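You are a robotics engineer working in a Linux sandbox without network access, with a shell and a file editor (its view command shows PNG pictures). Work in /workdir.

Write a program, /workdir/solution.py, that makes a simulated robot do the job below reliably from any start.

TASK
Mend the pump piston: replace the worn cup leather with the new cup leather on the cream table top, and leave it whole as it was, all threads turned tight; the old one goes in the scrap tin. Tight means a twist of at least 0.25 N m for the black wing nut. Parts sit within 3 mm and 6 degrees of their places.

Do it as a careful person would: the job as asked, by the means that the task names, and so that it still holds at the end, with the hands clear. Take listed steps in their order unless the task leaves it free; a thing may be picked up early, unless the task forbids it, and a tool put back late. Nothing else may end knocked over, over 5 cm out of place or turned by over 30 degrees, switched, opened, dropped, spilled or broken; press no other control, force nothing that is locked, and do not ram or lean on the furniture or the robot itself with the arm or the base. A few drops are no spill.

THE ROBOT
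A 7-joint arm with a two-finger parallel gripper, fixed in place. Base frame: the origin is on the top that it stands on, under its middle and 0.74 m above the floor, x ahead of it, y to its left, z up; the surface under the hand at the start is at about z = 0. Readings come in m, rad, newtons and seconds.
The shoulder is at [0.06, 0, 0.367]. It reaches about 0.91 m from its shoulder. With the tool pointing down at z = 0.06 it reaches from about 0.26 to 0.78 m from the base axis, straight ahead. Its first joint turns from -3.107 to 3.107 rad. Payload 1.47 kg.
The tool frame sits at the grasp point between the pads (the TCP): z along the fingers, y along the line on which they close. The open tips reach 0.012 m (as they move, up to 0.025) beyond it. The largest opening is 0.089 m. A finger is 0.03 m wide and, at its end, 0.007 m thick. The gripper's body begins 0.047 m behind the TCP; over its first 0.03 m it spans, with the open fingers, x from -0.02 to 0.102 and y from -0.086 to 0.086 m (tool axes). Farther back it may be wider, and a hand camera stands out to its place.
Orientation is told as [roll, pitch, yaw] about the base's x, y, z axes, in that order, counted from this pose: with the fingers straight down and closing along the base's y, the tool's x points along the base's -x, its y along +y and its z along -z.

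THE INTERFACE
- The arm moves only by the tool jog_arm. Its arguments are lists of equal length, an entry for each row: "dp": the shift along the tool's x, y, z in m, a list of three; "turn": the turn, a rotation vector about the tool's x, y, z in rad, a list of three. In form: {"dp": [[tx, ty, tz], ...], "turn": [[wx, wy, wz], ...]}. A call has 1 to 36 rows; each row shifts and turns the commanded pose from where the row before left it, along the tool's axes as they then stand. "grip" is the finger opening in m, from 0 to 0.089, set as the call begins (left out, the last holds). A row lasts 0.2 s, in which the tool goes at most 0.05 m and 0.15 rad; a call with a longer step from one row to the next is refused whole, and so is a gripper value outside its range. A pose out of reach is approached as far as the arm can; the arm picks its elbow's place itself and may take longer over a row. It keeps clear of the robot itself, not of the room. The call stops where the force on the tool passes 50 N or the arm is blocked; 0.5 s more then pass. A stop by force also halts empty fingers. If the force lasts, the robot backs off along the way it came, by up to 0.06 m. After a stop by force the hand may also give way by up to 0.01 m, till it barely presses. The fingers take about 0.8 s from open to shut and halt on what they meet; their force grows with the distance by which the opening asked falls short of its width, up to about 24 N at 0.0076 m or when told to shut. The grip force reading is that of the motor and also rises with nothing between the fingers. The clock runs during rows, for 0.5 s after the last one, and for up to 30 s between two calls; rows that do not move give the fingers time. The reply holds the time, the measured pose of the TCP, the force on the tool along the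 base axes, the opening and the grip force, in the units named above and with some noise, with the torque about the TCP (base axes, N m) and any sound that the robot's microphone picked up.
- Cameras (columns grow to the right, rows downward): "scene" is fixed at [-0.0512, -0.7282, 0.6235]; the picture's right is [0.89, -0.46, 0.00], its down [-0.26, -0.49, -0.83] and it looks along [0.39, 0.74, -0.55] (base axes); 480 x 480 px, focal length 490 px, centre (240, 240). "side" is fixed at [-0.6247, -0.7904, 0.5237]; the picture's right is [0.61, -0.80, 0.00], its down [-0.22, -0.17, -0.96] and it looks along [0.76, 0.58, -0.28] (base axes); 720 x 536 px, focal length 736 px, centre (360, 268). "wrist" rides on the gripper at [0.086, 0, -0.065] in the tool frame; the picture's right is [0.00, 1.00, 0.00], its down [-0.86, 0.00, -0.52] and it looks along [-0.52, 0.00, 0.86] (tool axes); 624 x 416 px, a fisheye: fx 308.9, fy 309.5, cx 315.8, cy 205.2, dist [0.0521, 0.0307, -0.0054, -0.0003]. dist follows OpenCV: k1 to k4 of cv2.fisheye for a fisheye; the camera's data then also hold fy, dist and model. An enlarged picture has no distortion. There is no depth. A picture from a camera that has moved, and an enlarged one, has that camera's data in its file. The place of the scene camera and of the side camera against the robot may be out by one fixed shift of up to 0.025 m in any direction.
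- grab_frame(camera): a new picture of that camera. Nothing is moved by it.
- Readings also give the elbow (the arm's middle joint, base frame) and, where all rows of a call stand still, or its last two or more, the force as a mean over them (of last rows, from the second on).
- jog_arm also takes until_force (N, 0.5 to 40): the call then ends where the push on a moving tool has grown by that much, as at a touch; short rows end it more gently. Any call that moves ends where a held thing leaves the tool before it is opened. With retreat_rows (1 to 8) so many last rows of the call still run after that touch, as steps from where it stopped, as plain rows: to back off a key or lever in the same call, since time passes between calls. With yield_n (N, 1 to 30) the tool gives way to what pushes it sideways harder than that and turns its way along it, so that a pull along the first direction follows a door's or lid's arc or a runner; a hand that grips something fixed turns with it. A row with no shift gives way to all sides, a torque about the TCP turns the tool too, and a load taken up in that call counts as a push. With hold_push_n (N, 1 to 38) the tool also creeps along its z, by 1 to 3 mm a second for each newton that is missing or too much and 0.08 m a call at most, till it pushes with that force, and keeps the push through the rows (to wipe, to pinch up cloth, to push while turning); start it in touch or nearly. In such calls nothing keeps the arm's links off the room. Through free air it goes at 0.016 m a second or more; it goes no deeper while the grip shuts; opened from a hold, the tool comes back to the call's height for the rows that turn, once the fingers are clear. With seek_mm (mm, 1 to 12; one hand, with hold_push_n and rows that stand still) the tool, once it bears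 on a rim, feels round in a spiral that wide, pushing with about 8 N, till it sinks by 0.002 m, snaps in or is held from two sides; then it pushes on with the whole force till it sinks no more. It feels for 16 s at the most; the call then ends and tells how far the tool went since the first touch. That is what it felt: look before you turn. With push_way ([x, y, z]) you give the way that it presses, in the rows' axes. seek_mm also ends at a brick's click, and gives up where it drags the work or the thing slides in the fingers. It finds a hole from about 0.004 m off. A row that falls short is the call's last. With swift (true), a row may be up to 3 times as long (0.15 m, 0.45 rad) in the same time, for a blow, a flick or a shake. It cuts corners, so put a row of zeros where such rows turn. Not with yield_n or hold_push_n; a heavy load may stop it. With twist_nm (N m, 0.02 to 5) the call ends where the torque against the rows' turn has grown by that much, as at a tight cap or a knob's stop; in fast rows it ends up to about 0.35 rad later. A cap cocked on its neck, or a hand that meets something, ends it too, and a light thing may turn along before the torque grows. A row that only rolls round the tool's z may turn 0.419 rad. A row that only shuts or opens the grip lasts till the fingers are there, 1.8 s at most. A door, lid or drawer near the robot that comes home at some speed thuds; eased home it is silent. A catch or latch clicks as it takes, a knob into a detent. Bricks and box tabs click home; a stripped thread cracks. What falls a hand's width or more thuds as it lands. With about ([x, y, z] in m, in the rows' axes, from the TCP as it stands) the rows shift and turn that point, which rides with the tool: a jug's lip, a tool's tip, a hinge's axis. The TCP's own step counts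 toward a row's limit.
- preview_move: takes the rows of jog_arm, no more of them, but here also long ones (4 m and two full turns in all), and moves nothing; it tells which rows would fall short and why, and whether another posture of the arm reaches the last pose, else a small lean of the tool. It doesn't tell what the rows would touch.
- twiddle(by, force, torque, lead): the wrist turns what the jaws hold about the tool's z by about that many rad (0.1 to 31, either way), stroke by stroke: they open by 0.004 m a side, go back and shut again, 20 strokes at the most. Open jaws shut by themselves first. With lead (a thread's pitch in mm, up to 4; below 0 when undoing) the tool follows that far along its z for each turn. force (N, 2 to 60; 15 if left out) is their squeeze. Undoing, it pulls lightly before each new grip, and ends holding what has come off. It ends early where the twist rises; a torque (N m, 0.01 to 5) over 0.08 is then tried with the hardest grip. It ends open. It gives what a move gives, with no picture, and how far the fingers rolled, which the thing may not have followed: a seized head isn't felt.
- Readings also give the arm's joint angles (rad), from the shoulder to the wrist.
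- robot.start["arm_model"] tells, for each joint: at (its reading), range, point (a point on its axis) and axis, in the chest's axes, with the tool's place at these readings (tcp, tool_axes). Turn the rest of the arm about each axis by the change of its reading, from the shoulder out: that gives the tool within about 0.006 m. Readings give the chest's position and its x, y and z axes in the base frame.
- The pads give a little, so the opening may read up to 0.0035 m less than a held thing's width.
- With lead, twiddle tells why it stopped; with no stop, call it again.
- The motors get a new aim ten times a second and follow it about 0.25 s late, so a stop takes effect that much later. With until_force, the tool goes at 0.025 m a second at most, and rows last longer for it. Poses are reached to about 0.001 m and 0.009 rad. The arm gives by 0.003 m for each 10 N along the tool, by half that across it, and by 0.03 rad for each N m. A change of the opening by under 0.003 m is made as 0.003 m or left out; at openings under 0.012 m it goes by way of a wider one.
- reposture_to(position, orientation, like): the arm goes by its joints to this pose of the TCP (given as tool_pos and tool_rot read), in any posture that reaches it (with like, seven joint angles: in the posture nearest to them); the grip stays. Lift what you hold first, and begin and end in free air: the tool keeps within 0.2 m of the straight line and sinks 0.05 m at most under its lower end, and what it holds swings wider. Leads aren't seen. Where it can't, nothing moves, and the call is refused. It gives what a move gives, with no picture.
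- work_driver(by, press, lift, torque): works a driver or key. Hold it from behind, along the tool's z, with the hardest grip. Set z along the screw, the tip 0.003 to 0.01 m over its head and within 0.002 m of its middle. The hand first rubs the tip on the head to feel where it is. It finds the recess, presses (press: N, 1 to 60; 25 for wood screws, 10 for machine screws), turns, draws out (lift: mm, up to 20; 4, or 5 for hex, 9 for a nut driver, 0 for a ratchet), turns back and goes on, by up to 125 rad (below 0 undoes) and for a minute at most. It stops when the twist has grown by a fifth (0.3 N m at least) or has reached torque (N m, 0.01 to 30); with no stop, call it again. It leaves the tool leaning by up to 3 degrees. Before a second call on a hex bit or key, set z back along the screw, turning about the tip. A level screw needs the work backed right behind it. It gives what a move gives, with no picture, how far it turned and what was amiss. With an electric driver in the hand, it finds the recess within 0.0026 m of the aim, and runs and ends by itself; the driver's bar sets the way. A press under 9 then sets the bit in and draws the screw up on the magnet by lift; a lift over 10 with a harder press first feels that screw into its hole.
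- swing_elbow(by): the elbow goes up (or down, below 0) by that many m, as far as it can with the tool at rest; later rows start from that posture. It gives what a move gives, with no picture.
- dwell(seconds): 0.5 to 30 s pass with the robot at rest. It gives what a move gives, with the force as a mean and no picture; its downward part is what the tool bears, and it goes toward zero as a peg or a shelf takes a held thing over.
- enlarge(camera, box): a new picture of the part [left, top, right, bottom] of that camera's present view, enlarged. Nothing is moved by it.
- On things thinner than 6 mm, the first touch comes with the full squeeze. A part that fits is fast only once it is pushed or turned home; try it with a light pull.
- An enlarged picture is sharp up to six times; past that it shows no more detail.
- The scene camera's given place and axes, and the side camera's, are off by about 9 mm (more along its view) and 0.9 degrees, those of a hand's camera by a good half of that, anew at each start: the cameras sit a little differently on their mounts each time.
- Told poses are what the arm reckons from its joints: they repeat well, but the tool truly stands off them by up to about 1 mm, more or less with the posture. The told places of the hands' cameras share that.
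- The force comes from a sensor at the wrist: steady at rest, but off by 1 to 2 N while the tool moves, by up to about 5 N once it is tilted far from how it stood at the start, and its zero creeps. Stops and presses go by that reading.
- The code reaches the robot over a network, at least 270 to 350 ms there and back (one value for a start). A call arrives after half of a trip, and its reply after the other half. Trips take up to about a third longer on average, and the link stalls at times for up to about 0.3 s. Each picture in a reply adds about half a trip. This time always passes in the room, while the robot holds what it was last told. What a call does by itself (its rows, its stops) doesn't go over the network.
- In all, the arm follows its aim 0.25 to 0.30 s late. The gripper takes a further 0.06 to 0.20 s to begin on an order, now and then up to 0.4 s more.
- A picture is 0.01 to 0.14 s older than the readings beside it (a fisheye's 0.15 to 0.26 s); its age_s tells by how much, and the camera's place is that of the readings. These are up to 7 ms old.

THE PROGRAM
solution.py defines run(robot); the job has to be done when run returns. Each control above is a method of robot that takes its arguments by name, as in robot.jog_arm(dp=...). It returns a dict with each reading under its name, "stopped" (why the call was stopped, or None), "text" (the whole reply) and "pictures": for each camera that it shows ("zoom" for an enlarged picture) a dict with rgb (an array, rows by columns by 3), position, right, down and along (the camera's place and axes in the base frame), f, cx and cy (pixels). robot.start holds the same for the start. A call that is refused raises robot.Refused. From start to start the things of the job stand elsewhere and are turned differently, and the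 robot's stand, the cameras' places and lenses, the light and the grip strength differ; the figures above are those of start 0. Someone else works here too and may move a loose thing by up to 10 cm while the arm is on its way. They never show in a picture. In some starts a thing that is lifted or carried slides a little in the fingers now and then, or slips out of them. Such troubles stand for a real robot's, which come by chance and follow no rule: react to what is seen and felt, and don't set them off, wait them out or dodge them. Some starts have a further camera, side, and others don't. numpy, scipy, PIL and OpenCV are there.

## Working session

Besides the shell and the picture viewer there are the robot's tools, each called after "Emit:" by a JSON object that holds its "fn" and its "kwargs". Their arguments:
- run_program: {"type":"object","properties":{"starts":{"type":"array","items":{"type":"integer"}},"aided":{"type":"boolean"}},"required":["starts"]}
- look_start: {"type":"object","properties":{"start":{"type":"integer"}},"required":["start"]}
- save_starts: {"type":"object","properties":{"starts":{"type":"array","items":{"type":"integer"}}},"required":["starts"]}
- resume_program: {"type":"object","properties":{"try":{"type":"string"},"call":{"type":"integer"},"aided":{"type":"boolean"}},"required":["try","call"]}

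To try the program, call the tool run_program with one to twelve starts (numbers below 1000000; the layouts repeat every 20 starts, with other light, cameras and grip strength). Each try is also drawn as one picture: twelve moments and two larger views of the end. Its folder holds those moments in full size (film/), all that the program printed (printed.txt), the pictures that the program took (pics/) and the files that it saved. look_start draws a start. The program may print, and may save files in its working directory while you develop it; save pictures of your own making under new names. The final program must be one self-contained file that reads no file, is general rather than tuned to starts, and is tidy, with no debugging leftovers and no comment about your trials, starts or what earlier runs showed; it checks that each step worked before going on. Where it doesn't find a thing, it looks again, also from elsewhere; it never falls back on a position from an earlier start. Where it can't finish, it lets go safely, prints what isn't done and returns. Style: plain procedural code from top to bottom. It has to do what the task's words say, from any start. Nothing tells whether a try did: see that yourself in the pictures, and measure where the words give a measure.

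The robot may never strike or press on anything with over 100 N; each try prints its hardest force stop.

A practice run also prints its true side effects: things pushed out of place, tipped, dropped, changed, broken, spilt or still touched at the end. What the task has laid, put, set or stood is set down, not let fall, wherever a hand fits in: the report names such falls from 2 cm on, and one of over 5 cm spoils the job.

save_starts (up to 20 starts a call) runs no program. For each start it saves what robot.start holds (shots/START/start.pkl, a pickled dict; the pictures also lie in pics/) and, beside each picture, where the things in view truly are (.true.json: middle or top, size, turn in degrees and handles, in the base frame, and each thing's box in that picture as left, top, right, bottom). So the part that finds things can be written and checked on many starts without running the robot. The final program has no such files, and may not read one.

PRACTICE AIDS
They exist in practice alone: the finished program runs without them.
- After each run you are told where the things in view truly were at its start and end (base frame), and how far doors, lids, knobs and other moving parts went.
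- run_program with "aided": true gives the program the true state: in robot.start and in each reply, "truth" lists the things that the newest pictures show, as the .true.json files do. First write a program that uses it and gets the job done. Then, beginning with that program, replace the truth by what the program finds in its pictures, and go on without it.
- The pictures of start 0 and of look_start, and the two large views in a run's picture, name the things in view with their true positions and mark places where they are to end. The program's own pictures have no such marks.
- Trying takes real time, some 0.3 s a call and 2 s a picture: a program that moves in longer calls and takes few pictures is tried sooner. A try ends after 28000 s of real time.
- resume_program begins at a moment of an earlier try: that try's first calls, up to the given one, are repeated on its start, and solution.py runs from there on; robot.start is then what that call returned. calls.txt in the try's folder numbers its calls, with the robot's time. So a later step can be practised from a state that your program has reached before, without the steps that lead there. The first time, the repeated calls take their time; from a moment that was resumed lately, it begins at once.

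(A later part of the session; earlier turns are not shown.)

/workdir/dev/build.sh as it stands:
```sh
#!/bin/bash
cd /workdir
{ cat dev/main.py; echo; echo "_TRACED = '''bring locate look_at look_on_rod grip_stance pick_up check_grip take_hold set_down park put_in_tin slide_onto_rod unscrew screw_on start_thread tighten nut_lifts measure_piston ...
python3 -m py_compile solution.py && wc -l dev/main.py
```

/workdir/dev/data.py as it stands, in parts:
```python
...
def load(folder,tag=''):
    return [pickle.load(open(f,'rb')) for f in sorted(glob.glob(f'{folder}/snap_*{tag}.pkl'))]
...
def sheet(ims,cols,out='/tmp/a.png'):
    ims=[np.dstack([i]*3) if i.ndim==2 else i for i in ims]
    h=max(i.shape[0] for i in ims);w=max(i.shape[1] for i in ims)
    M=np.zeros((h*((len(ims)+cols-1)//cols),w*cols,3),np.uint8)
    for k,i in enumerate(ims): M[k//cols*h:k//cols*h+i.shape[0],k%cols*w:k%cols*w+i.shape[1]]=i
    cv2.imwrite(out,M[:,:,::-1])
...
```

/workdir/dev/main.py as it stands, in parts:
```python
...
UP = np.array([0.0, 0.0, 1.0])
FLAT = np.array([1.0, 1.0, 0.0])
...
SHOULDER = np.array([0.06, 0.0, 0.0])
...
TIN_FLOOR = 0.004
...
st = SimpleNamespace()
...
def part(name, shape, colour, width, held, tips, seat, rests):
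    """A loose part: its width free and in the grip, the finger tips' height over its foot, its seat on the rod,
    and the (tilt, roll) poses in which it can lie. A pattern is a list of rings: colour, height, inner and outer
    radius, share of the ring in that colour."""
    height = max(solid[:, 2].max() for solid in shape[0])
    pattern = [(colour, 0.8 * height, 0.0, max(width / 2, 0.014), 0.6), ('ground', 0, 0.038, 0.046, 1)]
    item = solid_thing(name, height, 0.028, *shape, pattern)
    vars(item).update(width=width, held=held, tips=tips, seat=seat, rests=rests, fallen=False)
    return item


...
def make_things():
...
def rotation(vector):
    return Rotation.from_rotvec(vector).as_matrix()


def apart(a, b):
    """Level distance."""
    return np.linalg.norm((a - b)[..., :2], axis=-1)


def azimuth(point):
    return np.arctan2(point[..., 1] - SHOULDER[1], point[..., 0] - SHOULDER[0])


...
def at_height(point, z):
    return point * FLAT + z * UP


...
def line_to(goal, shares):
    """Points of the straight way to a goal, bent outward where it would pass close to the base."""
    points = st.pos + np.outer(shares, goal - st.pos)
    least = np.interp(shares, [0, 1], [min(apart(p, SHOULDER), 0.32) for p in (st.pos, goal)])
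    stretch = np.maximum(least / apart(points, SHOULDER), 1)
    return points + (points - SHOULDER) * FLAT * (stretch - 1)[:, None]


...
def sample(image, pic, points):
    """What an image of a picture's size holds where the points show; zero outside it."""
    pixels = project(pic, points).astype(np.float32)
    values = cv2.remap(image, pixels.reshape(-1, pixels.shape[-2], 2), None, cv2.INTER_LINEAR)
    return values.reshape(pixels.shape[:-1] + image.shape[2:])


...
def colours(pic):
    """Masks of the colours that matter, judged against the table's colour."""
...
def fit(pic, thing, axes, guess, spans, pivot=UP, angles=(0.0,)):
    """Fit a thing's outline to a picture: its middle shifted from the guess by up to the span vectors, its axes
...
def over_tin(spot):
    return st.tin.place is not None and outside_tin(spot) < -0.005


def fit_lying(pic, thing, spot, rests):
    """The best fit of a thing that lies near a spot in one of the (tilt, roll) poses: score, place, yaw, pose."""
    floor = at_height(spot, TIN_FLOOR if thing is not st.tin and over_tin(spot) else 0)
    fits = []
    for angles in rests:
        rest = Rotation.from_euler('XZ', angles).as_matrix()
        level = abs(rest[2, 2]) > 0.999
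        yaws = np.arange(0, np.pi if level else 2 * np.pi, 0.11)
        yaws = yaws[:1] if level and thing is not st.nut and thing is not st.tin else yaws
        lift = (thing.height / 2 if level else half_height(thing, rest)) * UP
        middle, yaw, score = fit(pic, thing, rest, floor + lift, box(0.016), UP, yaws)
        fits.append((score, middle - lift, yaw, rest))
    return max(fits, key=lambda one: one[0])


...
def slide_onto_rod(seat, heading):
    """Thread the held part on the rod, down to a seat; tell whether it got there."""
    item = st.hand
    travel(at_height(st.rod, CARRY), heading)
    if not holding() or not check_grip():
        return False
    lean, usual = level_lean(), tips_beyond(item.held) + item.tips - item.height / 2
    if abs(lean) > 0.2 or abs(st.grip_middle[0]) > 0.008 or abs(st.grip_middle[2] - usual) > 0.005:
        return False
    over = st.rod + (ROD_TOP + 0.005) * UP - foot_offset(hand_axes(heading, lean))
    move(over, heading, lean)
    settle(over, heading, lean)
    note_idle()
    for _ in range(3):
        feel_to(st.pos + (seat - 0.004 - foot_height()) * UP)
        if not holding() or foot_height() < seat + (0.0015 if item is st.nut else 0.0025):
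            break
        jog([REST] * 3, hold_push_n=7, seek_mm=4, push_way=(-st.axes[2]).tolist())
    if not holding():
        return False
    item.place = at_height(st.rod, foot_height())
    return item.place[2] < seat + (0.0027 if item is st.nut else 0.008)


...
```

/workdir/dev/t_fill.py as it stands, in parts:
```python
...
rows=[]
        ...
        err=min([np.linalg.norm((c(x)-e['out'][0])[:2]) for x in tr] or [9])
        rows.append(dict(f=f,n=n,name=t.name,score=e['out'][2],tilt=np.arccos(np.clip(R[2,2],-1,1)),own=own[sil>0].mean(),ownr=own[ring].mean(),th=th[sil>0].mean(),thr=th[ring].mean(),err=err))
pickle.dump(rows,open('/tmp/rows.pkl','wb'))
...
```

View /tmp/a.png

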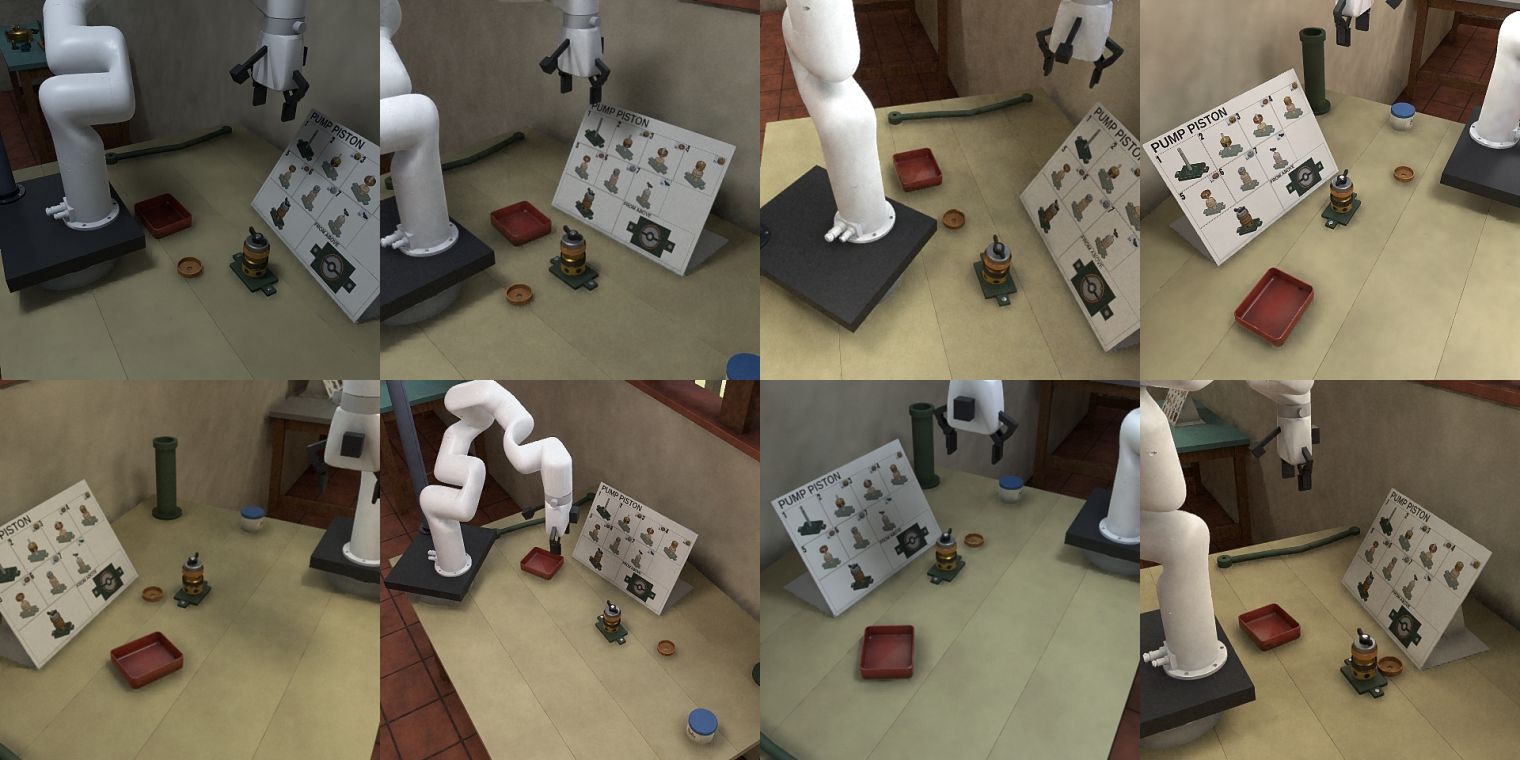

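```bash
cd /workdir && python3 - <<'EOF'
s=open('dev/main.py').read()
def rep(a,b):
    global s
    assert s.count(a)==1,(s.count(a),a)
    s=s.replace(a,b)
rep('''    """Points of the straight way to a goal, bent outward where it would pass close to the base."""
    points = st.pos + np.outer(shares, goal - st.pos)
    least = np.interp(shares, [0, 1], [min(apart(p, SHOULDER), 0.32) for p in (st.pos, goal)])
    stretch = np.maximum(least / apart(points, SHOULDER), 1)
    return points + (points - SHOULDER) * FLAT * (stretch - 1)[:, None]
''','''    """Points of a nearly straight way to a goal; it keeps off the base and passes in front of it."""
    ends, straight = np.array([st.pos, goal]), st.pos + np.outer(shares, goal - st.pos)
    sides = np.interp(shares, [0, 1], azimuth(ends))
    least = np.interp(shares, [0, 1], np.minimum(apart(ends, SHOULDER), 0.32))
    return np.array([*map(around, sides, np.maximum(apart(straight, SHOULDER), least), straight[:, 2])])
''')
rep("vars(item).update(width=width, held=held,","vars(item).update(colour=colour, width=width, held=held,")
rep('''    """The best fit of a thing that lies near a spot in one of the (tilt, roll) poses: score, place, yaw, pose."""
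    floor = at_height(spot, TIN_FLOOR if thing is not st.tin and over_tin(spot) else 0)
    fits = []
''','''    """The best fit of a thing that lies near a spot in one of the (tilt, roll) poses: score, place, yaw, pose.
    On the bare table an outline counts only as far as the part's colour fills it."""
    floor = at_height(spot, TIN_FLOOR if thing is not st.tin and over_tin(spot) else 0)
    own = None if thing is st.tin or over_tin(spot) else colours(pic)[thing.colour]
    fits = []
''')
rep('''        fits.append((score, middle - lift, yaw, rest))
''','''        if own is not None:
            inside = middle + 0.75 * thing.views[0][-1] @ (rotation(yaw * UP) @ rest).T
            score *= min(sample(own, pic, inside).mean() / 0.4, 1)
        fits.append((score, middle - lift, yaw, rest))
''')
rep("if abs(lean) > 0.2 or abs(st.grip_middle[0])","if abs(lean) > 0.1 or abs(st.grip_middle[0])")
open('dev/main.py','w').write(s)
t=open('dev/t_fill.py').read()
t=t.replace("own=own[sil>0].mean()","own=m.sample(own,pic,e['out'][0]+0.75*t.views[0][-1]@R.T).mean()")
open('dev/t_fill2.py','w').write(t)
EOF
python3 dev/t_fill2.py; python3 - <<'EOF'
import pickle,numpy as np
R=pickle.load(open('/tmp/rows.pkl','rb'))
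for name in sorted({r['name'] for r in R}):
    good=[r for r in R if r['name']==name and r['err']<0.004]
    print(name,len(good),'own',np.round(np.percentile([r['own'] for r in good],[0,5,50]),2))
for r in R:
    if r['err']>=0.004 and r['own']>0.15 or r['name']=='worn leather': print(r['f'][14:],r['n'],r['name'],*['%s %.2f'%(k,r[k]) for k in ('score','tilt','own','thr')],'err %.3f'%r['err'])
EOF
```

```text
417
brass spacer 64 own [0.85 0.99 1.  ]
iron keeper 53 own [0.64 0.65 1.  ]
new leather 33 own [1. 1. 1.]
scrap tin 68 own [0.23 0.29 0.5 ]
upper leather 43 own [0.99 1.   1.  ]
wing nut 66 own [0.73 0.86 0.95]
worn leather 15 own [0.15 0.17 0.92]
014_start102 175 worn leather score 0.84 tilt 0.00 own 0.17 thr 1.00 err 0.001
014_start109 171 worn leather score 0.91 tilt 0.00 own 0.99 thr 1.00 err 0.000
014_start110 172 worn leather score 0.92 tilt 0.00 own 1.00 thr 1.00 err 0.001
015_start113 170 worn leather score 0.93 tilt 0.00 own 0.72 thr 1.00 err 0.001
015_start113 525 iron keeper score 0.77 tilt 0.00 own 1.00 thr 0.00 err 9.000
015_start115 178 worn leather score 0.82 tilt 0.00 own 0.79 thr 1.00 err 0.001
015_start116 169 worn leather score 0.89 tilt 0.00 own 1.00 thr 1.00 err 0.001
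015_start118 171 worn leather score 0.92 tilt 0.00 own 0.98 thr 1.00 err 0.001
015_start120 184 worn leather score 0.80 tilt 0.00 own 0.15 thr 1.00 err 0.000
016_start110 4 scrap tin score 0.91 tilt 0.00 own 0.25 thr 0.13 err 9.000
016_start110 7 upper leather score 0.80 tilt 3.14 own 1.00 thr 0.00 err 9.000
016_start110 27 upper leather score 0.50 tilt 2.70 own 1.00 thr 0.00 err 0.008
021_start133 189 worn leather score 0.94 tilt 0.00 own 0.98 thr 1.00 err 0.002
021_start134 182 worn leather score 0.85 tilt 0.00 own 0.99 thr 1.00 err 0.001
021_start136 171 worn leather score 0.46 tilt 0.00 own 0.73 thr 1.00 err 0.006
021_start136 385 upper leather score 0.61 tilt 2.25 own 0.67 thr 0.59 err 0.423
021_start137 172 worn leather score 0.93 tilt 0.00 own 0.71 thr 1.00 err 0.001
021_start139 192 worn leather score 0.83 tilt 0.00 own 0.29 thr 1.00 err 0.000
021_start139 272 brass spacer score 0.88 tilt 0.00 own 1.00 thr 0.00 err 9.000
021_start139 283 brass spacer score 0.88 tilt 0.00 own 1.00 thr 0.00 err 9.000
021_start140 195 worn leather score 0.85 tilt 0.00 own 0.44 thr 1.00 err 0.001
021_start140 282 brass spacer score 0.43 tilt 1.50 own 0.81 thr 0.18 err 0.008
021_start141 176 worn leather score 0.87 tilt 0.00 own 0.92 thr 1.00 err 0.001
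021_start142 178 worn leather score 0.90 tilt 0.00 own 0.95 thr 1.00 err 0.000
```

```bash
cd /workdir && cat > /tmp/w.py <<'EOF'
import sys,glob,pickle,numpy as np,cv2
sys.path.insert(0,'/workdir/dev')
import main as m, data
m.make_things()
ims=[]
for f in sorted(sum([glob.glob(f'/workdir/runs/{a}*') for a in ['014','015','021']],[])):
    d=pickle.load(open(f'{f}/fits.pkl','rb'))
    m.st.table=d['table']
    for e in d['fits']:
        if e.get('name')!='worn leather' or len(e['spans'])!=3: continue
        pic=e['pic']; pic['rgb']=cv2.imread(f"{f}/p_{pic['_n']:03d}.png")[:,:,::-1].copy()
        m.st.mount=e['mount']
        t=m.st.worn
        own=m.colours(pic)['dark']
        v=m.sample(own,pic,e['out'][0]+0.75*t.views[0][-1]).mean()
        print(f[14:],pic['_n'],'%.2f %.2f'%(e['out'][2],v))
        ims+= [data.fit(pic['rgb'],170),data.fit(np.dstack([own*255]*3).astype(np.uint8),170)]
        break
data.sheet(ims,8)
EOF
python3 /tmp/w.py
```

```text
014_start102 159 0.72 0.71
014_start109 153 0.74 0.95
014_start110 154 0.74 0.93
015_start113 153 0.73 0.94
015_start115 159 0.70 0.90
015_start116 153 0.73 0.93
015_start118 154 0.77 0.94
015_start120 167 0.67 0.78
021_start133 171 0.76 0.93
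021_start134 166 0.71 0.87
021_start136 154 0.73 0.93
021_start137 155 0.69 0.90
021_start139 176 0.70 0.87
021_start140 179 0.70 0.89
021_start141 160 0.71 0.90
021_start142 160 0.68 0.90
```

View /tmp/a.png

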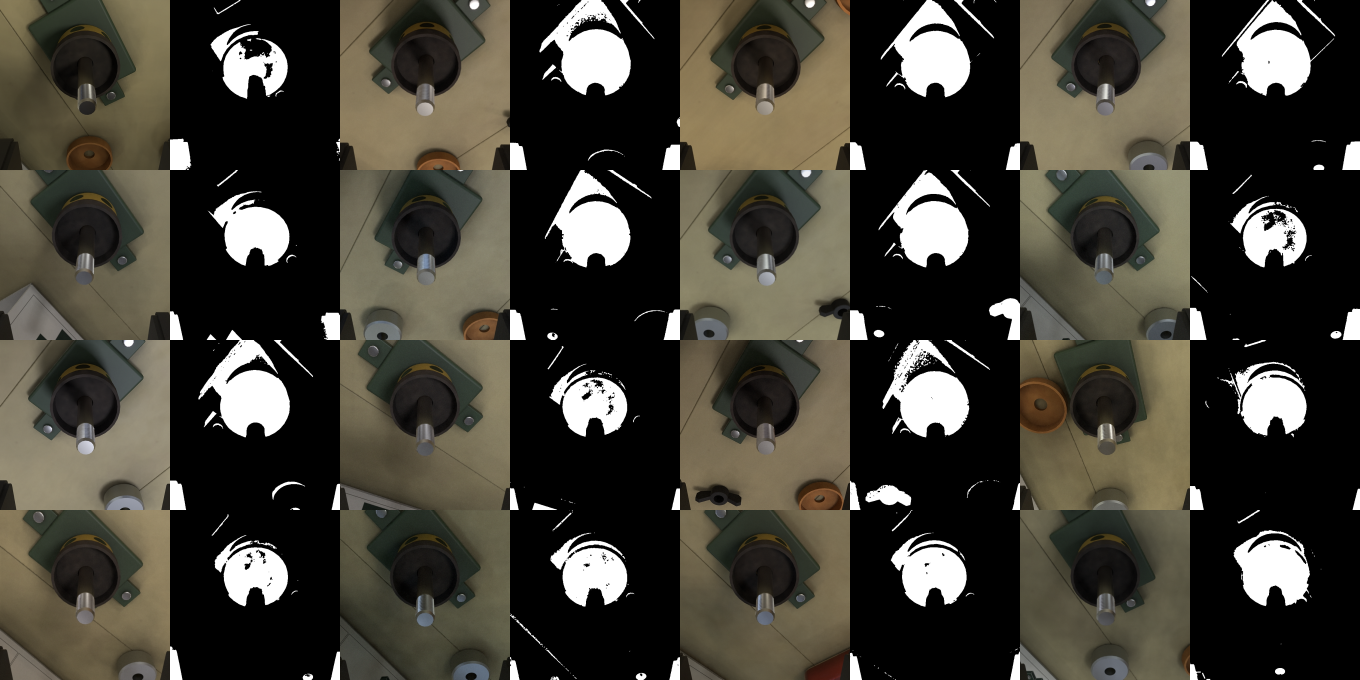

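```bash
cd /workdir && cp dev/main.py dev/main_v5.py && bash dev/build.sh
```

```text
1096 dev/main.py
```

Emit:
{"fn": "run_program", "kwargs": {"starts": [160,161,162,165,172,173,174,175,176,177,178,179], "aided": true}}

```text
start 160: the program ran to its end; ended at 743 s after 374 calls; force stops 0; side effects: none; picture: runs/022_start160/film.png
truly, at the start (base frame, m): valve cage middle [0.34, -0.25, 0.028], turned -90.0 degrees; cup leather middle [0.221, -0.172, 0.008], turned 17.0 degrees; brass spacer middle [0.34, -0.25, 0.057], turned -90.0 degrees; cup leather middle [0.34, -0.25, 0.077], turned -90.0 degrees; iron keeper middle [0.34, -0.25, 0.086], turned -90.0 degrees; black wing nut middle [0.34, -0.25, 0.108], turned -90.0 degrees; worn cup leather middle [0.34, -0.25, 0.048], turned -90.0 degrees; scrap tin top [0.242, 0.02, 0.004], turned -86.0 degrees; pump piston leaflet middle [0.555, -0.252, 0.133], turned -97.0 degrees; scrap tin middle [0.242, 0.02, 0.018], turned -86.0 degrees
truly, at the end (base frame, m): valve cage middle [0.34, -0.25, 0.028], turned -90.0 degrees; cup leather middle [0.34, -0.249, 0.047], turned -53.0 degrees; brass spacer middle [0.34, -0.25, 0.057], turned -90.0 degrees; cup leather middle [0.34, -0.25, 0.077], turned -100.0 degrees; iron keeper middle [0.34, -0.249, 0.086], turned -96.0 degrees; black wing nut middle [0.34, -0.25, 0.108], turned 18.0 degrees; worn cup leather middle [0.244, 0.02, 0.012], turned 47.0 degrees; scrap tin top [0.242, 0.02, 0.004], turned -86.0 degrees; pump piston leaflet middle [0.555, -0.252, 0.133], turned -97.0 degrees; scrap tin middle [0.242, 0.02, 0.018], turned -86.0 degrees
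The piston is mended.
t 743.0

start 161: the program ran to its end; ended at 721 s after 350 calls; force stops 0; side effects: none; picture: runs/022_start161/film.png
truly, at the start (base frame, m): valve cage middle [0.29, -0.2, 0.028], turned -90.0 degrees; cup leather middle [0.156, -0.181, 0.008], turned -114.0 degrees; brass spacer middle [0.29, -0.2, 0.057], turned -90.0 degrees; cup leather middle [0.29, -0.2, 0.077], turned -90.0 degrees; iron keeper middle [0.29, -0.2, 0.086], turned -90.0 degrees; black wing nut middle [0.29, -0.2, 0.108], turned -90.0 degrees; worn cup leather middle [0.29, -0.2, 0.048], turned -90.0 degrees; scrap tin top [0.312, 0.019, 0.004], turned -96.0 degrees; pump piston leaflet middle [0.542, -0.155, 0.133], turned -87.0 degrees; scrap tin middle [0.312, 0.019, 0.018], turned -96.0 degrees
truly, at the end (base frame, m): valve cage middle [0.29, -0.199, 0.028], turned -87.0 degrees; cup leather middle [0.29, -0.2, 0.047], turned -3.0 degrees; brass spacer middle [0.29, -0.201, 0.057], turned -86.0 degrees; cup leather middle [0.291, -0.2, 0.077], turned -92.0 degrees; iron keeper middle [0.291, -0.2, 0.086], turned -86.0 degrees; black wing nut middle [0.29, -0.2, 0.108], turned 24.0 degrees; worn cup leather middle [0.313, 0.021, 0.012], turned 53.0 degrees; scrap tin top [0.312, 0.019, 0.004], turned -96.0 degrees; pump piston leaflet middle [0.542, -0.155, 0.133], turned -87.0 degrees; scrap tin middle [0.312, 0.019, 0.018], turned -96.0 degrees
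The piston is mended.
t 721.0

start 162: the program ran to its end; ended at 764 s after 334 calls; force stops 0; side effects: none; picture: runs/022_start162/film.png
truly, at the start (base frame, m): valve cage middle [0.134, -0.276, 0.028], turned -135.0 degrees; cup leather middle [0.229, -0.119, 0.008], turned 87.0 degrees; brass spacer middle [0.134, -0.276, 0.057], turned -135.0 degrees; cup leather middle [0.134, -0.276, 0.077], turned -135.0 degrees; iron keeper middle [0.134, -0.276, 0.086], turned -135.0 degrees; black wing nut middle [0.134, -0.276, 0.108], turned -135.0 degrees; worn cup leather middle [0.134, -0.276, 0.048], turned -135.0 degrees; scrap tin top [0.328, 0.055, 0.004], turned -131.0 degrees; pump piston leaflet middle [0.309, -0.44, 0.133], turned -134.0 degrees
truly, at the end (base frame, m): valve cage middle [0.134, -0.276, 0.028], turned -135.0 degrees; cup leather middle [0.134, -0.277, 0.047], turned -50.0 degrees; brass spacer middle [0.134, -0.275, 0.057], turned -134.0 degrees; cup leather middle [0.134, -0.276, 0.077], turned -132.0 degrees; iron keeper middle [0.135, -0.276, 0.086], turned -135.0 degrees; black wing nut middle [0.134, -0.276, 0.108], turned -22.0 degrees; worn cup leather middle [0.325, 0.055, 0.012], turned 20.0 degrees; scrap tin top [0.328, 0.055, 0.004], turned -131.0 degrees; pump piston leaflet middle [0.309, -0.44, 0.133], turned -134.0 degrees
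The piston is mended.
t 763.5

start 165: the program ran to its end; ended at 731 s after 360 calls; force stops 0; side effects: none; picture: runs/022_start165/film.png
truly, at the start (base frame, m): valve cage middle [0.34, 0.35, 0.028], turned -90.0 degrees; cup leather middle [0.245, 0.155, 0.008], turned -36.0 degrees; brass spacer middle [0.34, 0.35, 0.057], turned -90.0 degrees; cup leather middle [0.34, 0.35, 0.077], turned -90.0 degrees; iron keeper middle [0.34, 0.35, 0.086], turned -90.0 degrees; black wing nut middle [0.34, 0.35, 0.108], turned -90.0 degrees; worn cup leather middle [0.34, 0.35, 0.048], turned -90.0 degrees; scrap tin top [0.332, 0.659, 0.004], turned -92.0 degrees; pump piston leaflet middle [0.552, 0.405, 0.133], turned -102.0 degrees; scrap tin middle [0.332, 0.659, 0.018], turned -92.0 degrees
truly, at the end (base frame, m): valve cage middle [0.34, 0.35, 0.028], turned -90.0 degrees; cup leather middle [0.34, 0.35, 0.047], turned -116.0 degrees; brass spacer middle [0.34, 0.349, 0.057], turned -84.0 degrees; cup leather middle [0.34, 0.35, 0.077], turned -138.0 degrees; iron keeper middle [0.34, 0.351, 0.086], turned -84.0 degrees; black wing nut middle [0.34, 0.35, 0.108], turned -69.0 degrees; worn cup leather middle [0.332, 0.659, 0.012], turned -29.0 degrees; scrap tin top [0.332, 0.659, 0.004], turned -92.0 degrees; pump piston leaflet middle [0.552, 0.405, 0.133], turned -102.0 degrees; scrap tin middle [0.332, 0.659, 0.018], turned -92.0 degrees
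The piston is mended.
t 730.8

start 172: the program ran to its end; ended at 822 s after 397 calls; force stops 0; side effects: none; picture: runs/022_start172/film.png
truly, at the start (base frame, m): valve cage middle [0.3, -0.39, 0.028], turned -180.0 degrees; cup leather middle [0.357, -0.48, 0.008], turned -62.0 degrees; brass spacer middle [0.3, -0.39, 0.057], turned -180.0 degrees; cup leather middle [0.3, -0.39, 0.077], turned -180.0 degrees; iron keeper middle [0.3, -0.39, 0.086], turned -180.0 degrees; black wing nut middle [0.3, -0.39, 0.108], turned -180.0 degrees; worn cup leather middle [0.3, -0.39, 0.048], turned -180.0 degrees; scrap tin top [0.592, -0.356, 0.004], turned 151.0 degrees; pump barrel middle [-0.1, -0.69, 0.13], turned 180.0 degrees; tallow pot middle [-0.13, -0.39, 0.031], turned 180.0 degrees
truly, at the end (base frame, m): valve cage middle [0.3, -0.39, 0.028], turned -179.0 degrees; cup leather middle [0.3, -0.391, 0.047], turned 88.0 degrees; brass spacer middle [0.301, -0.39, 0.057], turned -164.0 degrees; cup leather middle [0.3, -0.391, 0.077], turned 178.0 degrees; iron keeper middle [0.3, -0.391, 0.086], turned 180.0 degrees; black wing nut middle [0.3, -0.39, 0.108], turned -172.0 degrees; worn cup leather middle [0.593, -0.356, 0.012], turned -127.0 degrees; scrap tin top [0.592, -0.356, 0.004], turned 151.0 degrees; pump piston leaflet middle [0.505, -0.656, 0.133], turned -179.0 degrees; scrap tin middle [0.592, -0.356, 0.018], turned 151.0 degrees
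The piston is mended.
t 821.4

start 173: the program ran to its end; ended at 674 s after 323 calls; force stops 0; side effects: none; picture: runs/022_start173/film.png
truly, at the start (base frame, m): valve cage middle [0.4, -0.39, 0.028], turned -180.0 degrees; cup leather middle [0.148, -0.436, 0.008], turned 37.0 degrees; brass spacer middle [0.4, -0.39, 0.057], turned -180.0 degrees; cup leather middle [0.4, -0.39, 0.077], turned -180.0 degrees; iron keeper middle [0.4, -0.39, 0.086], turned -180.0 degrees; black wing nut middle [0.4, -0.39, 0.108], turned -180.0 degrees; worn cup leather middle [0.4, -0.39, 0.048], turned -180.0 degrees; scrap tin top [0.685, -0.261, 0.004], turned -158.0 degrees; tallow pot middle [-0.03, -0.39, 0.031], turned 180.0 degrees; pump barrel middle [0.0, -0.69, 0.13], turned 180.0 degrees
truly, at the end (base frame, m): valve cage middle [0.4, -0.39, 0.028], turned -180.0 degrees; cup leather middle [0.4, -0.391, 0.047], turned -23.0 degrees; brass spacer middle [0.4, -0.391, 0.057], turned 178.0 degrees; cup leather middle [0.401, -0.391, 0.077], turned -178.0 degrees; iron keeper middle [0.4, -0.391, 0.086], turned 178.0 degrees; black wing nut middle [0.4, -0.39, 0.108], turned 180.0 degrees; worn cup leather middle [0.685, -0.26, 0.012], turned -80.0 degrees; scrap tin top [0.685, -0.261, 0.004], turned -158.0 degrees; pump piston leaflet middle [0.614, -0.652, 0.133], turned -168.0 degrees; scrap tin middle [0.685, -0.261, 0.018], turned -158.0 degrees
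The piston is mended.
t 673.3

start 174: the program ran to its end; ended at 727 s after 336 calls; force stops 0; side effects: none; picture: runs/022_start174/film.png
truly, at the start (base frame, m): valve cage middle [0.629, -0.078, 0.028], turned -45.0 degrees; cup leather middle [0.812, -0.117, 0.008], turned -83.0 degrees; brass spacer middle [0.629, -0.078, 0.057], turned -45.0 degrees; cup leather middle [0.629, -0.078, 0.077], turned -45.0 degrees; iron keeper middle [0.629, -0.078, 0.086], turned -45.0 degrees; black wing nut middle [0.629, -0.078, 0.108], turned -45.0 degrees; worn cup leather middle [0.629, -0.078, 0.048], turned -45.0 degrees; scrap tin top [0.325, 0.162, 0.004], turned -16.0 degrees; pump piston leaflet middle [0.647, 0.21, 0.133], turned -32.0 degrees; scrap tin middle [0.325, 0.162, 0.018], turned -16.0 degrees
truly, at the end (base frame, m): valve cage middle [0.629, -0.078, 0.028], turned -45.0 degrees; cup leather middle [0.63, -0.078, 0.047], turned -173.0 degrees; brass spacer middle [0.63, -0.077, 0.057], turned -46.0 degrees; cup leather middle [0.629, -0.078, 0.077], turned -44.0 degrees; iron keeper middle [0.629, -0.078, 0.086], turned -46.0 degrees; black wing nut middle [0.629, -0.078, 0.108], turned 59.0 degrees; worn cup leather middle [0.325, 0.163, 0.012], turned 102.0 degrees; scrap tin top [0.325, 0.162, 0.004], turned -16.0 degrees; pump piston leaflet middle [0.647, 0.21, 0.133], turned -32.0 degrees
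The piston is mended.
t 726.6

start 175: the program ran to its end; ended at 800 s after 361 calls; force stops 0; side effects: none; picture: runs/022_start175/film.png
truly, at the start (base frame, m): valve cage middle [0.39, -0.25, 0.028], turned -90.0 degrees; cup leather middle [0.163, -0.314, 0.008], turned -111.0 degrees; brass spacer middle [0.39, -0.25, 0.057], turned -90.0 degrees; cup leather middle [0.39, -0.25, 0.077], turned -90.0 degrees; iron keeper middle [0.39, -0.25, 0.086], turned -90.0 degrees; black wing nut middle [0.39, -0.25, 0.108], turned -90.0 degrees; worn cup leather middle [0.39, -0.25, 0.048], turned -90.0 degrees; scrap tin top [0.351, 0.021, 0.004], turned -65.0 degrees; pump piston leaflet middle [0.599, -0.021, 0.133], turned -94.0 degrees; scrap tin middle [0.351, 0.021, 0.018], turned -65.0 degrees
truly, at the end (base frame, m): valve cage middle [0.391, -0.251, 0.028], turned -90.0 degrees; cup leather middle [0.391, -0.25, 0.047], turned -162.0 degrees; brass spacer middle [0.39, -0.251, 0.057], turned -85.0 degrees; cup leather middle [0.39, -0.25, 0.077], turned -117.0 degrees; iron keeper middle [0.391, -0.249, 0.086], turned -88.0 degrees; black wing nut middle [0.39, -0.25, 0.108], turned 22.0 degrees; worn cup leather middle [0.348, 0.021, 0.012], turned 40.0 degrees; scrap tin top [0.351, 0.021, 0.004], turned -65.0 degrees; pump piston leaflet middle [0.599, -0.021, 0.133], turned -94.0 degrees; scrap tin middle [0.351, 0.021, 0.018], turned -65.0 degrees
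The piston is mended.
t 799.4

start 176: the program ran to its end; ended at 679 s after 327 calls; force stops 0; side effects: none; picture: runs/022_start176/film.png
truly, at the start (base frame, m): valve cage middle [0.3, -0.39, 0.028], turned -180.0 degrees; cup leather middle [0.151, -0.382, 0.008], turned -145.0 degrees; brass spacer middle [0.3, -0.39, 0.057], turned -180.0 degrees; cup leather middle [0.3, -0.39, 0.077], turned -180.0 degrees; iron keeper middle [0.3, -0.39, 0.086], turned -180.0 degrees; black wing nut middle [0.3, -0.39, 0.108], turned -180.0 degrees; worn cup leather middle [0.3, -0.39, 0.048], turned -180.0 degrees; scrap tin top [0.633, -0.351, 0.004], turned -151.0 degrees; scrap tin middle [0.633, -0.351, 0.018], turned -151.0 degrees
truly, at the end (base frame, m): valve cage middle [0.3, -0.39, 0.028], turned 180.0 degrees; cup leather middle [0.3, -0.391, 0.047], turned 178.0 degrees; brass spacer middle [0.3, -0.39, 0.057], turned -180.0 degrees; cup leather middle [0.3, -0.39, 0.077], turned 178.0 degrees; iron keeper middle [0.3, -0.39, 0.086], turned 154.0 degrees; black wing nut middle [0.3, -0.39, 0.108], turned 176.0 degrees; worn cup leather middle [0.635, -0.352, 0.012], turned -64.0 degrees; scrap tin top [0.633, -0.351, 0.004], turned -151.0 degrees; pump piston leaflet middle [0.366, -0.595, 0.133], turned 171.0 degrees
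The piston is mended.
t 678.5

start 177: the program ran to its end; ended at 693 s after 327 calls; force stops 0; side effects: none; picture: runs/022_start177/film.png
truly, at the start (base frame, m): valve cage middle [0.39, -0.1, 0.028], turned -90.0 degrees; cup leather middle [0.457, -0.101, 0.008], turned -149.0 degrees; brass spacer middle [0.39, -0.1, 0.057], turned -90.0 degrees; cup leather middle [0.39, -0.1, 0.077], turned -90.0 degrees; iron keeper middle [0.39, -0.1, 0.086], turned -90.0 degrees; black wing nut middle [0.39, -0.1, 0.108], turned -90.0 degrees; worn cup leather middle [0.39, -0.1, 0.048], turned -90.0 degrees; scrap tin top [0.269, 0.151, 0.004], turned -82.0 degrees; pump piston leaflet middle [0.619, 0.067, 0.133], turned -93.0 degrees; scrap tin middle [0.269, 0.151, 0.018], turned -82.0 degrees
truly, at the end (base frame, m): valve cage middle [0.39, -0.1, 0.028], turned -90.0 degrees; cup leather middle [0.39, -0.1, 0.047], turned 119.0 degrees; brass spacer middle [0.391, -0.1, 0.057], turned -92.0 degrees; cup leather middle [0.39, -0.1, 0.077], turned -92.0 degrees; iron keeper middle [0.39, -0.1, 0.086], turned -100.0 degrees; black wing nut middle [0.39, -0.1, 0.108], turned 41.0 degrees; worn cup leather middle [0.27, 0.151, 0.012], turned 50.0 degrees; scrap tin top [0.269, 0.151, 0.004], turned -82.0 degrees; pump piston leaflet middle [0.619, 0.067, 0.133], turned -93.0 degrees; scrap tin middle [0.269, 0.151, 0.018], turned -82.0 degrees
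The piston is mended.
t 692.6

start 178: the program ran to its end; ended at 807 s after 375 calls; force stops 0; side effects: none; picture: runs/022_start178/film.png
truly, at the start (base frame, m): valve cage middle [0.35, -0.34, 0.028], turned -180.0 degrees; cup leather middle [0.235, -0.097, 0.008], turned -2.0 degrees; brass spacer middle [0.35, -0.34, 0.057], turned -180.0 degrees; cup leather middle [0.35, -0.34, 0.077], turned -180.0 degrees; iron keeper middle [0.35, -0.34, 0.086], turned -180.0 degrees; black wing nut middle [0.35, -0.34, 0.108], turned -180.0 degrees; worn cup leather middle [0.35, -0.34, 0.048], turned -180.0 degrees; scrap tin top [0.678, -0.26, 0.004], turned -151.0 degrees; pump piston leaflet middle [0.486, -0.605, 0.133], turned -169.0 degrees; pump barrel middle [-0.05, -0.64, 0.13], turned 180.0 degrees
truly, at the end (base frame, m): valve cage middle [0.35, -0.34, 0.028], turned 180.0 degrees; cup leather middle [0.35, -0.34, 0.047], turned -128.0 degrees; brass spacer middle [0.35, -0.341, 0.057], turned 55.0 degrees; cup leather middle [0.35, -0.34, 0.077], turned -178.0 degrees; iron keeper middle [0.351, -0.34, 0.086], turned 176.0 degrees; black wing nut middle [0.35, -0.34, 0.108], turned -167.0 degrees; worn cup leather middle [0.676, -0.259, 0.012], turned -72.0 degrees; scrap tin top [0.678, -0.26, 0.004], turned -151.0 degrees; pump piston leaflet middle [0.486, -0.605, 0.133], turned -169.0 degrees
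The piston is mended.
t 806.5

start 179: the program ran to its end; ended at 710 s after 332 calls; force stops 0; side effects: none; picture: runs/022_start179/film.png
truly, at the start (base frame, m): valve cage middle [0.29, -0.25, 0.028], turned -90.0 degrees; cup leather middle [0.24, -0.432, 0.008], turned 115.0 degrees; brass spacer middle [0.29, -0.25, 0.057], turned -90.0 degrees; cup leather middle [0.29, -0.25, 0.077], turned -90.0 degrees; iron keeper middle [0.29, -0.25, 0.086], turned -90.0 degrees; black wing nut middle [0.29, -0.25, 0.108], turned -90.0 degrees; worn cup leather middle [0.29, -0.25, 0.048], turned -90.0 degrees; scrap tin top [0.217, 0.085, 0.004], turned -63.0 degrees; pump piston leaflet middle [0.522, -0.244, 0.133], turned -98.0 degrees; scrap tin middle [0.217, 0.085, 0.018], turned -63.0 degrees
truly, at the end (base frame, m): valve cage middle [0.29, -0.25, 0.028], turned -90.0 degrees; cup leather middle [0.291, -0.25, 0.047], turned 34.0 degrees; brass spacer middle [0.29, -0.249, 0.057], turned -94.0 degrees; cup leather middle [0.29, -0.251, 0.077], turned -149.0 degrees; iron keeper middle [0.29, -0.251, 0.086], turned -145.0 degrees; black wing nut middle [0.29, -0.25, 0.108], turned -13.0 degrees; worn cup leather middle [0.217, 0.085, 0.012], turned 51.0 degrees; scrap tin top [0.217, 0.085, 0.004], turned -63.0 degrees; pump piston leaflet middle [0.522, -0.244, 0.133], turned -98.0 degrees
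The piston is mended.
t 709.5
```

```bash
cd /workdir; python3 dev/summ.py 022; for f in runs/022_*; do grep -B3 "<tighten" $f/log.txt | grep -o " M [-0-9.]*" | tr '\n' ' '; echo; done
```

```text
022_start160 seeks 4 |  
022_start161 seeks 5 | #186 !slide_onto_rod newv 
022_start162 seeks 3 | #179 !slide_onto_rod newv 
022_start165 seeks 4 | #124 DROP iron^; #125 !set_down iron^; #125 !park iron^; #199 slid newv x3 z-2 a0.01; #233 !pick_up upperv; #236 !look_at upperv; #265 DROP ironv 
022_start172 seeks 4 | #147 DROP brass^; #160 !set_down brass^; #160 !park brass^; #163 !look_at brass^; #173 !pick_up brass^; #176 !look_at brass^; #190 DROP brass^; #191 !set_down brass^; #191 !park brass^; #239 !slide_onto_rod newv 
022_start173 seeks 2 |  
022_start174 seeks 2 | #185 !slide_onto_rod newv 
022_start175 seeks 7 | #235 !pick_up upperv; #238 !look_at upperv; #286 slid wingv x3 z-2 a0.01 
022_start176 seeks 2 | #179 slid newv x3 z-2 a-0.00; #228 !pick_up ironv; #231 !look_at ironv 
022_start177 seeks 3 |  
022_start178 seeks 6 | #147 DROP brass^; #147 heard: thud; #148 !set_down brass^; #148 !park brass^; #149 !look_at brass^; #165 DROP brass^; #166 !set_down brass^; #166 !park brass^; #214 !slide_onto_rod newv 
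022_start179 seeks 2 |  
 M 0.82  M -0.01  M 0.0 
 M 0.84  M 0.0  M 0.01 
 M 0.81  M -0.01  M -0.01 
 M 0.84  M 0.0  M 0.0 
 M 0.71  M -0.01  M -0.01 
 M 0.99  M 0.02  M 0.02 
 M 0.82  M -0.01  M -0.02 
 M 0.84  M -0.02  M -0.03 
 M 1.03  M 0.0  M 0.01 
 M 0.72  M 0.0  M 0.0 
 M 0.72  M 0.0  M 0.0 
 M 0.73  M 0.01  M 0.01 
```

View /workdir/runs/022_start178/film.png

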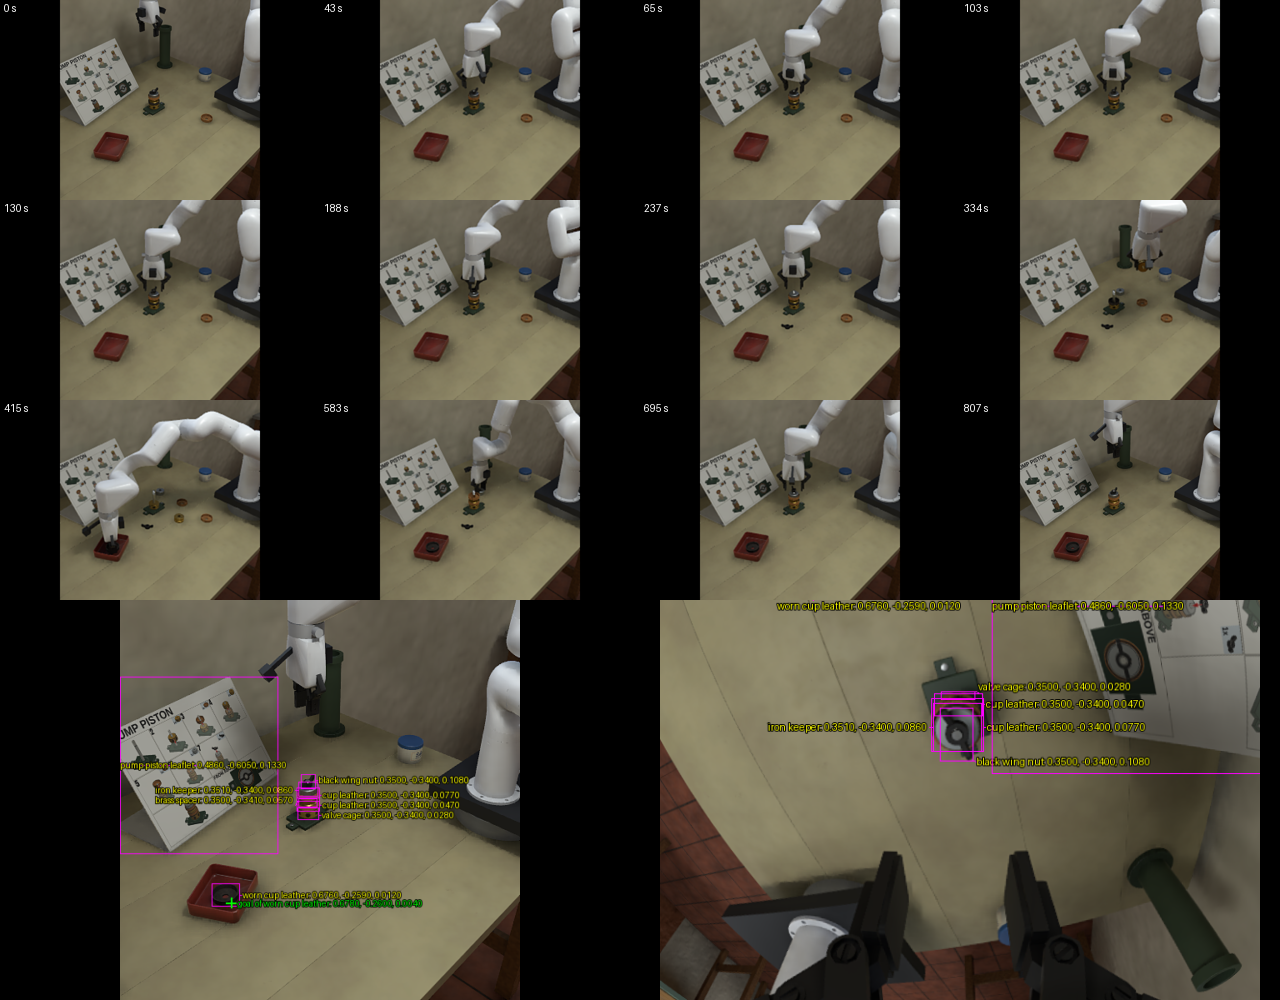

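```bash
cd /workdir && cat > dev/tilts.py <<'EOF'
import sys,glob,pickle
for f in sorted(sum([glob.glob(f'/workdir/runs/{a}*') for a in sys.argv[1:]],[])):
    d=pickle.load(open(f'{f}/fits.pkl','rb'))
    tr=d['fits'][-1]['pic'].get('_truth') or []
    print(f[14:],[(x['name'].split()[-1],x.get('tilt')) for x in tr if 'leaflet' not in x['name']])
EOF
python3 dev/tilts.py 022; python3 dev/brief.py 022_start165 120 135; python3 dev/brief.py 022_start172 144 196
```

```text
022_start160 [('cage', 0), ('leather', 0), ('spacer', 0), ('leather', 0), ('keeper', 0), ('nut', 0), ('leather', 0), ('tin', None), ('tin', 0)]
022_start161 [('cage', 0), ('leather', 0), ('spacer', 0), ('leather', 0), ('keeper', 0), ('nut', 0), ('leather', 0), ('tin', None), ('tin', 0)]
022_start162 [('cage', 0), ('leather', 0), ('spacer', 0), ('leather', 0), ('keeper', 0), ('nut', 0), ('leather', 0), ('tin', None), ('tin', 0)]
022_start165 [('cage', 0), ('leather', 0), ('spacer', 0), ('leather', 0), ('keeper', 0), ('nut', 0), ('leather', 0), ('tin', None), ('tin', 0)]
022_start172 [('cage', 0), ('leather', 0), ('spacer', 0), ('leather', 0), ('keeper', 0), ('nut', 0), ('leather', 0), ('tin', None), ('tin', 0)]
022_start173 [('cage', 0), ('leather', 0), ('spacer', 0), ('leather', 0), ('keeper', 0), ('nut', 0), ('leather', 0), ('tin', None), ('tin', 0)]
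022_start174 [('cage', 0), ('leather', 0), ('spacer', 0), ('leather', 0), ('keeper', 0), ('nut', 0), ('leather', 0), ('tin', None), ('tin', 0)]
022_start175 [('cage', 0), ('leather', 0), ('spacer', 0), ('leather', 0), ('keeper', 0), ('nut', 0), ('leather', 0), ('tin', None), ('tin', 0)]
022_start176 [('cage', 0), ('leather', 0), ('spacer', 0), ('leather', 0), ('keeper', 0), ('nut', 0), ('leather', 0), ('tin', None), ('tin', 0)]
022_start177 [('cage', 0), ('leather', 0), ('spacer', 0), ('leather', 0), ('keeper', 0), ('nut', 0), ('leather', 0), ('tin', None), ('tin', 0)]
022_start178 [('cage', 0), ('leather', 0), ('spacer', 0), ('leather', 0), ('keeper', 0), ('nut', 0), ('leather', 0), ('tin', None), ('tin', 0)]
022_start179 [('cage', 0), ('leather', 0), ('spacer', 0), ('leather', 0), ('keeper', 0), ('nut', 0), ('leather', 0), ('tin', None), ('tin', 0)]
<take_hold True foot [0.0, 0.0001, 0.0244] lean -0.002
<pick_up True
>set_down [[0.2448, 0.4753, 0.0]]
#124 13 {uf4} [0.2442 0.4762 0.0485] [0.0 -0.003 -1.941] F [0.1 0.5 1.1] w 0.0 q [0.9 0.7 0.2 2.0 -0.3 0.5 0.2] STOP row 8: the held thing left the tool
<set_down False
FIT #129 [0.2442, 0.4767, 0.012] tilt 0.00 ang 0.000 score 0.82 (iron keeper, [0.244, 0.477, 0.012], 21.0, 0)
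<grip_stance [1.202, 0.0, 0.0]
<take_hold True foot [-0.0001, 0.0001, 0.0243] lean -0.002
<pick_up True
>set_down [[0.2448, 0.4753, 0.0]]
<take_hold True foot [0.0004, 0.0002, 0.0234] lean 0.007
<pick_up True
#147 4  [0.3002 -0.3898 0.1806] [0.0 0.004 0.552] F [-0.1 0.1 0.3] w 0.0131 q [-1.6 0.2 0.6 2.3 -0.2 0.7 1.7] STOP row 4: the held thing left the tool
FIT #150 [0.3003, -0.3902, 0.0567] tilt 0.00 ang 0.000 score 0.77 (brass spacer, [0.3, -0.39, 0.057], -177.0, 0)
<look_on_rod True
<take_hold True foot [-0.0002, -0.0001, 0.0239] lean 0.002
<pick_up True
>set_down [[0.1535, -0.542, 0.0]]
#159 13 {uf4} [0.152 -0.5447 0.0512] [-0.004 0.007 1.745] F [-0.7 -0.2 4.0] w 0.0095 q [-1.8 0.8 0.4 1.9 -0.6 0.6 0.4] STOP row 9: touch
<set_down False
FIT #164 [0.1474, -0.5292, 0.013] tilt 0.00 ang 0.000 score 0.08 (brass spacer, [0.193, -0.535, 0.013], -105.0, 0)
<look_at False
<sightings [[0.198, -0.5347, 0.0]]
FIT #168 [0.1937, -0.5342, 0.013] tilt 0.00 ang 0.000 score 0.87 (brass spacer, [0.193, -0.535, 0.013], -105.0, 0)
<grip_stance [-0.1256, 0.15, 1.4786]
<take_hold False
<pick_up False
FIT #177 [0.1749, -0.5513, 0.013] tilt 0.00 ang 0.000 score 0.03 (brass spacer, [0.14, -0.59, 0.013], -104.0, 0)
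<look_at False
<sightings [[0.1437, -0.5882, 0.0]]
FIT #181 [0.1403, -0.5901, 0.013] tilt 0.00 ang 0.000 score 0.91 (brass spacer, [0.14, -0.59, 0.013], -104.0, 0)
<grip_stance [-1.4356, 0.0, 0.0]
<take_hold True foot [-0.0002, -0.0001, 0.0239] lean 0.002
<pick_up True
>set_down [[0.1535, -0.542, 0.0]]
#190 13 {uf4} [0.1537 -0.5424 0.0503] [-0.002 0.003 1.742] F [-0.2 -0.2 0.6] w 0.0 q [-1.8 0.8 0.4 1.9 -0.6 0.6 0.4] STOP row 8: the held thing left the tool
<set_down False
FIT #195 [0.1598, -0.5388, 0.013] tilt 0.00 ang 0.000 score 0.91 (brass spacer, [0.159, -0.539, 0.013], -97.0, 0)
<grip_stance [-1.3876, 0.0, 0.0757]
```

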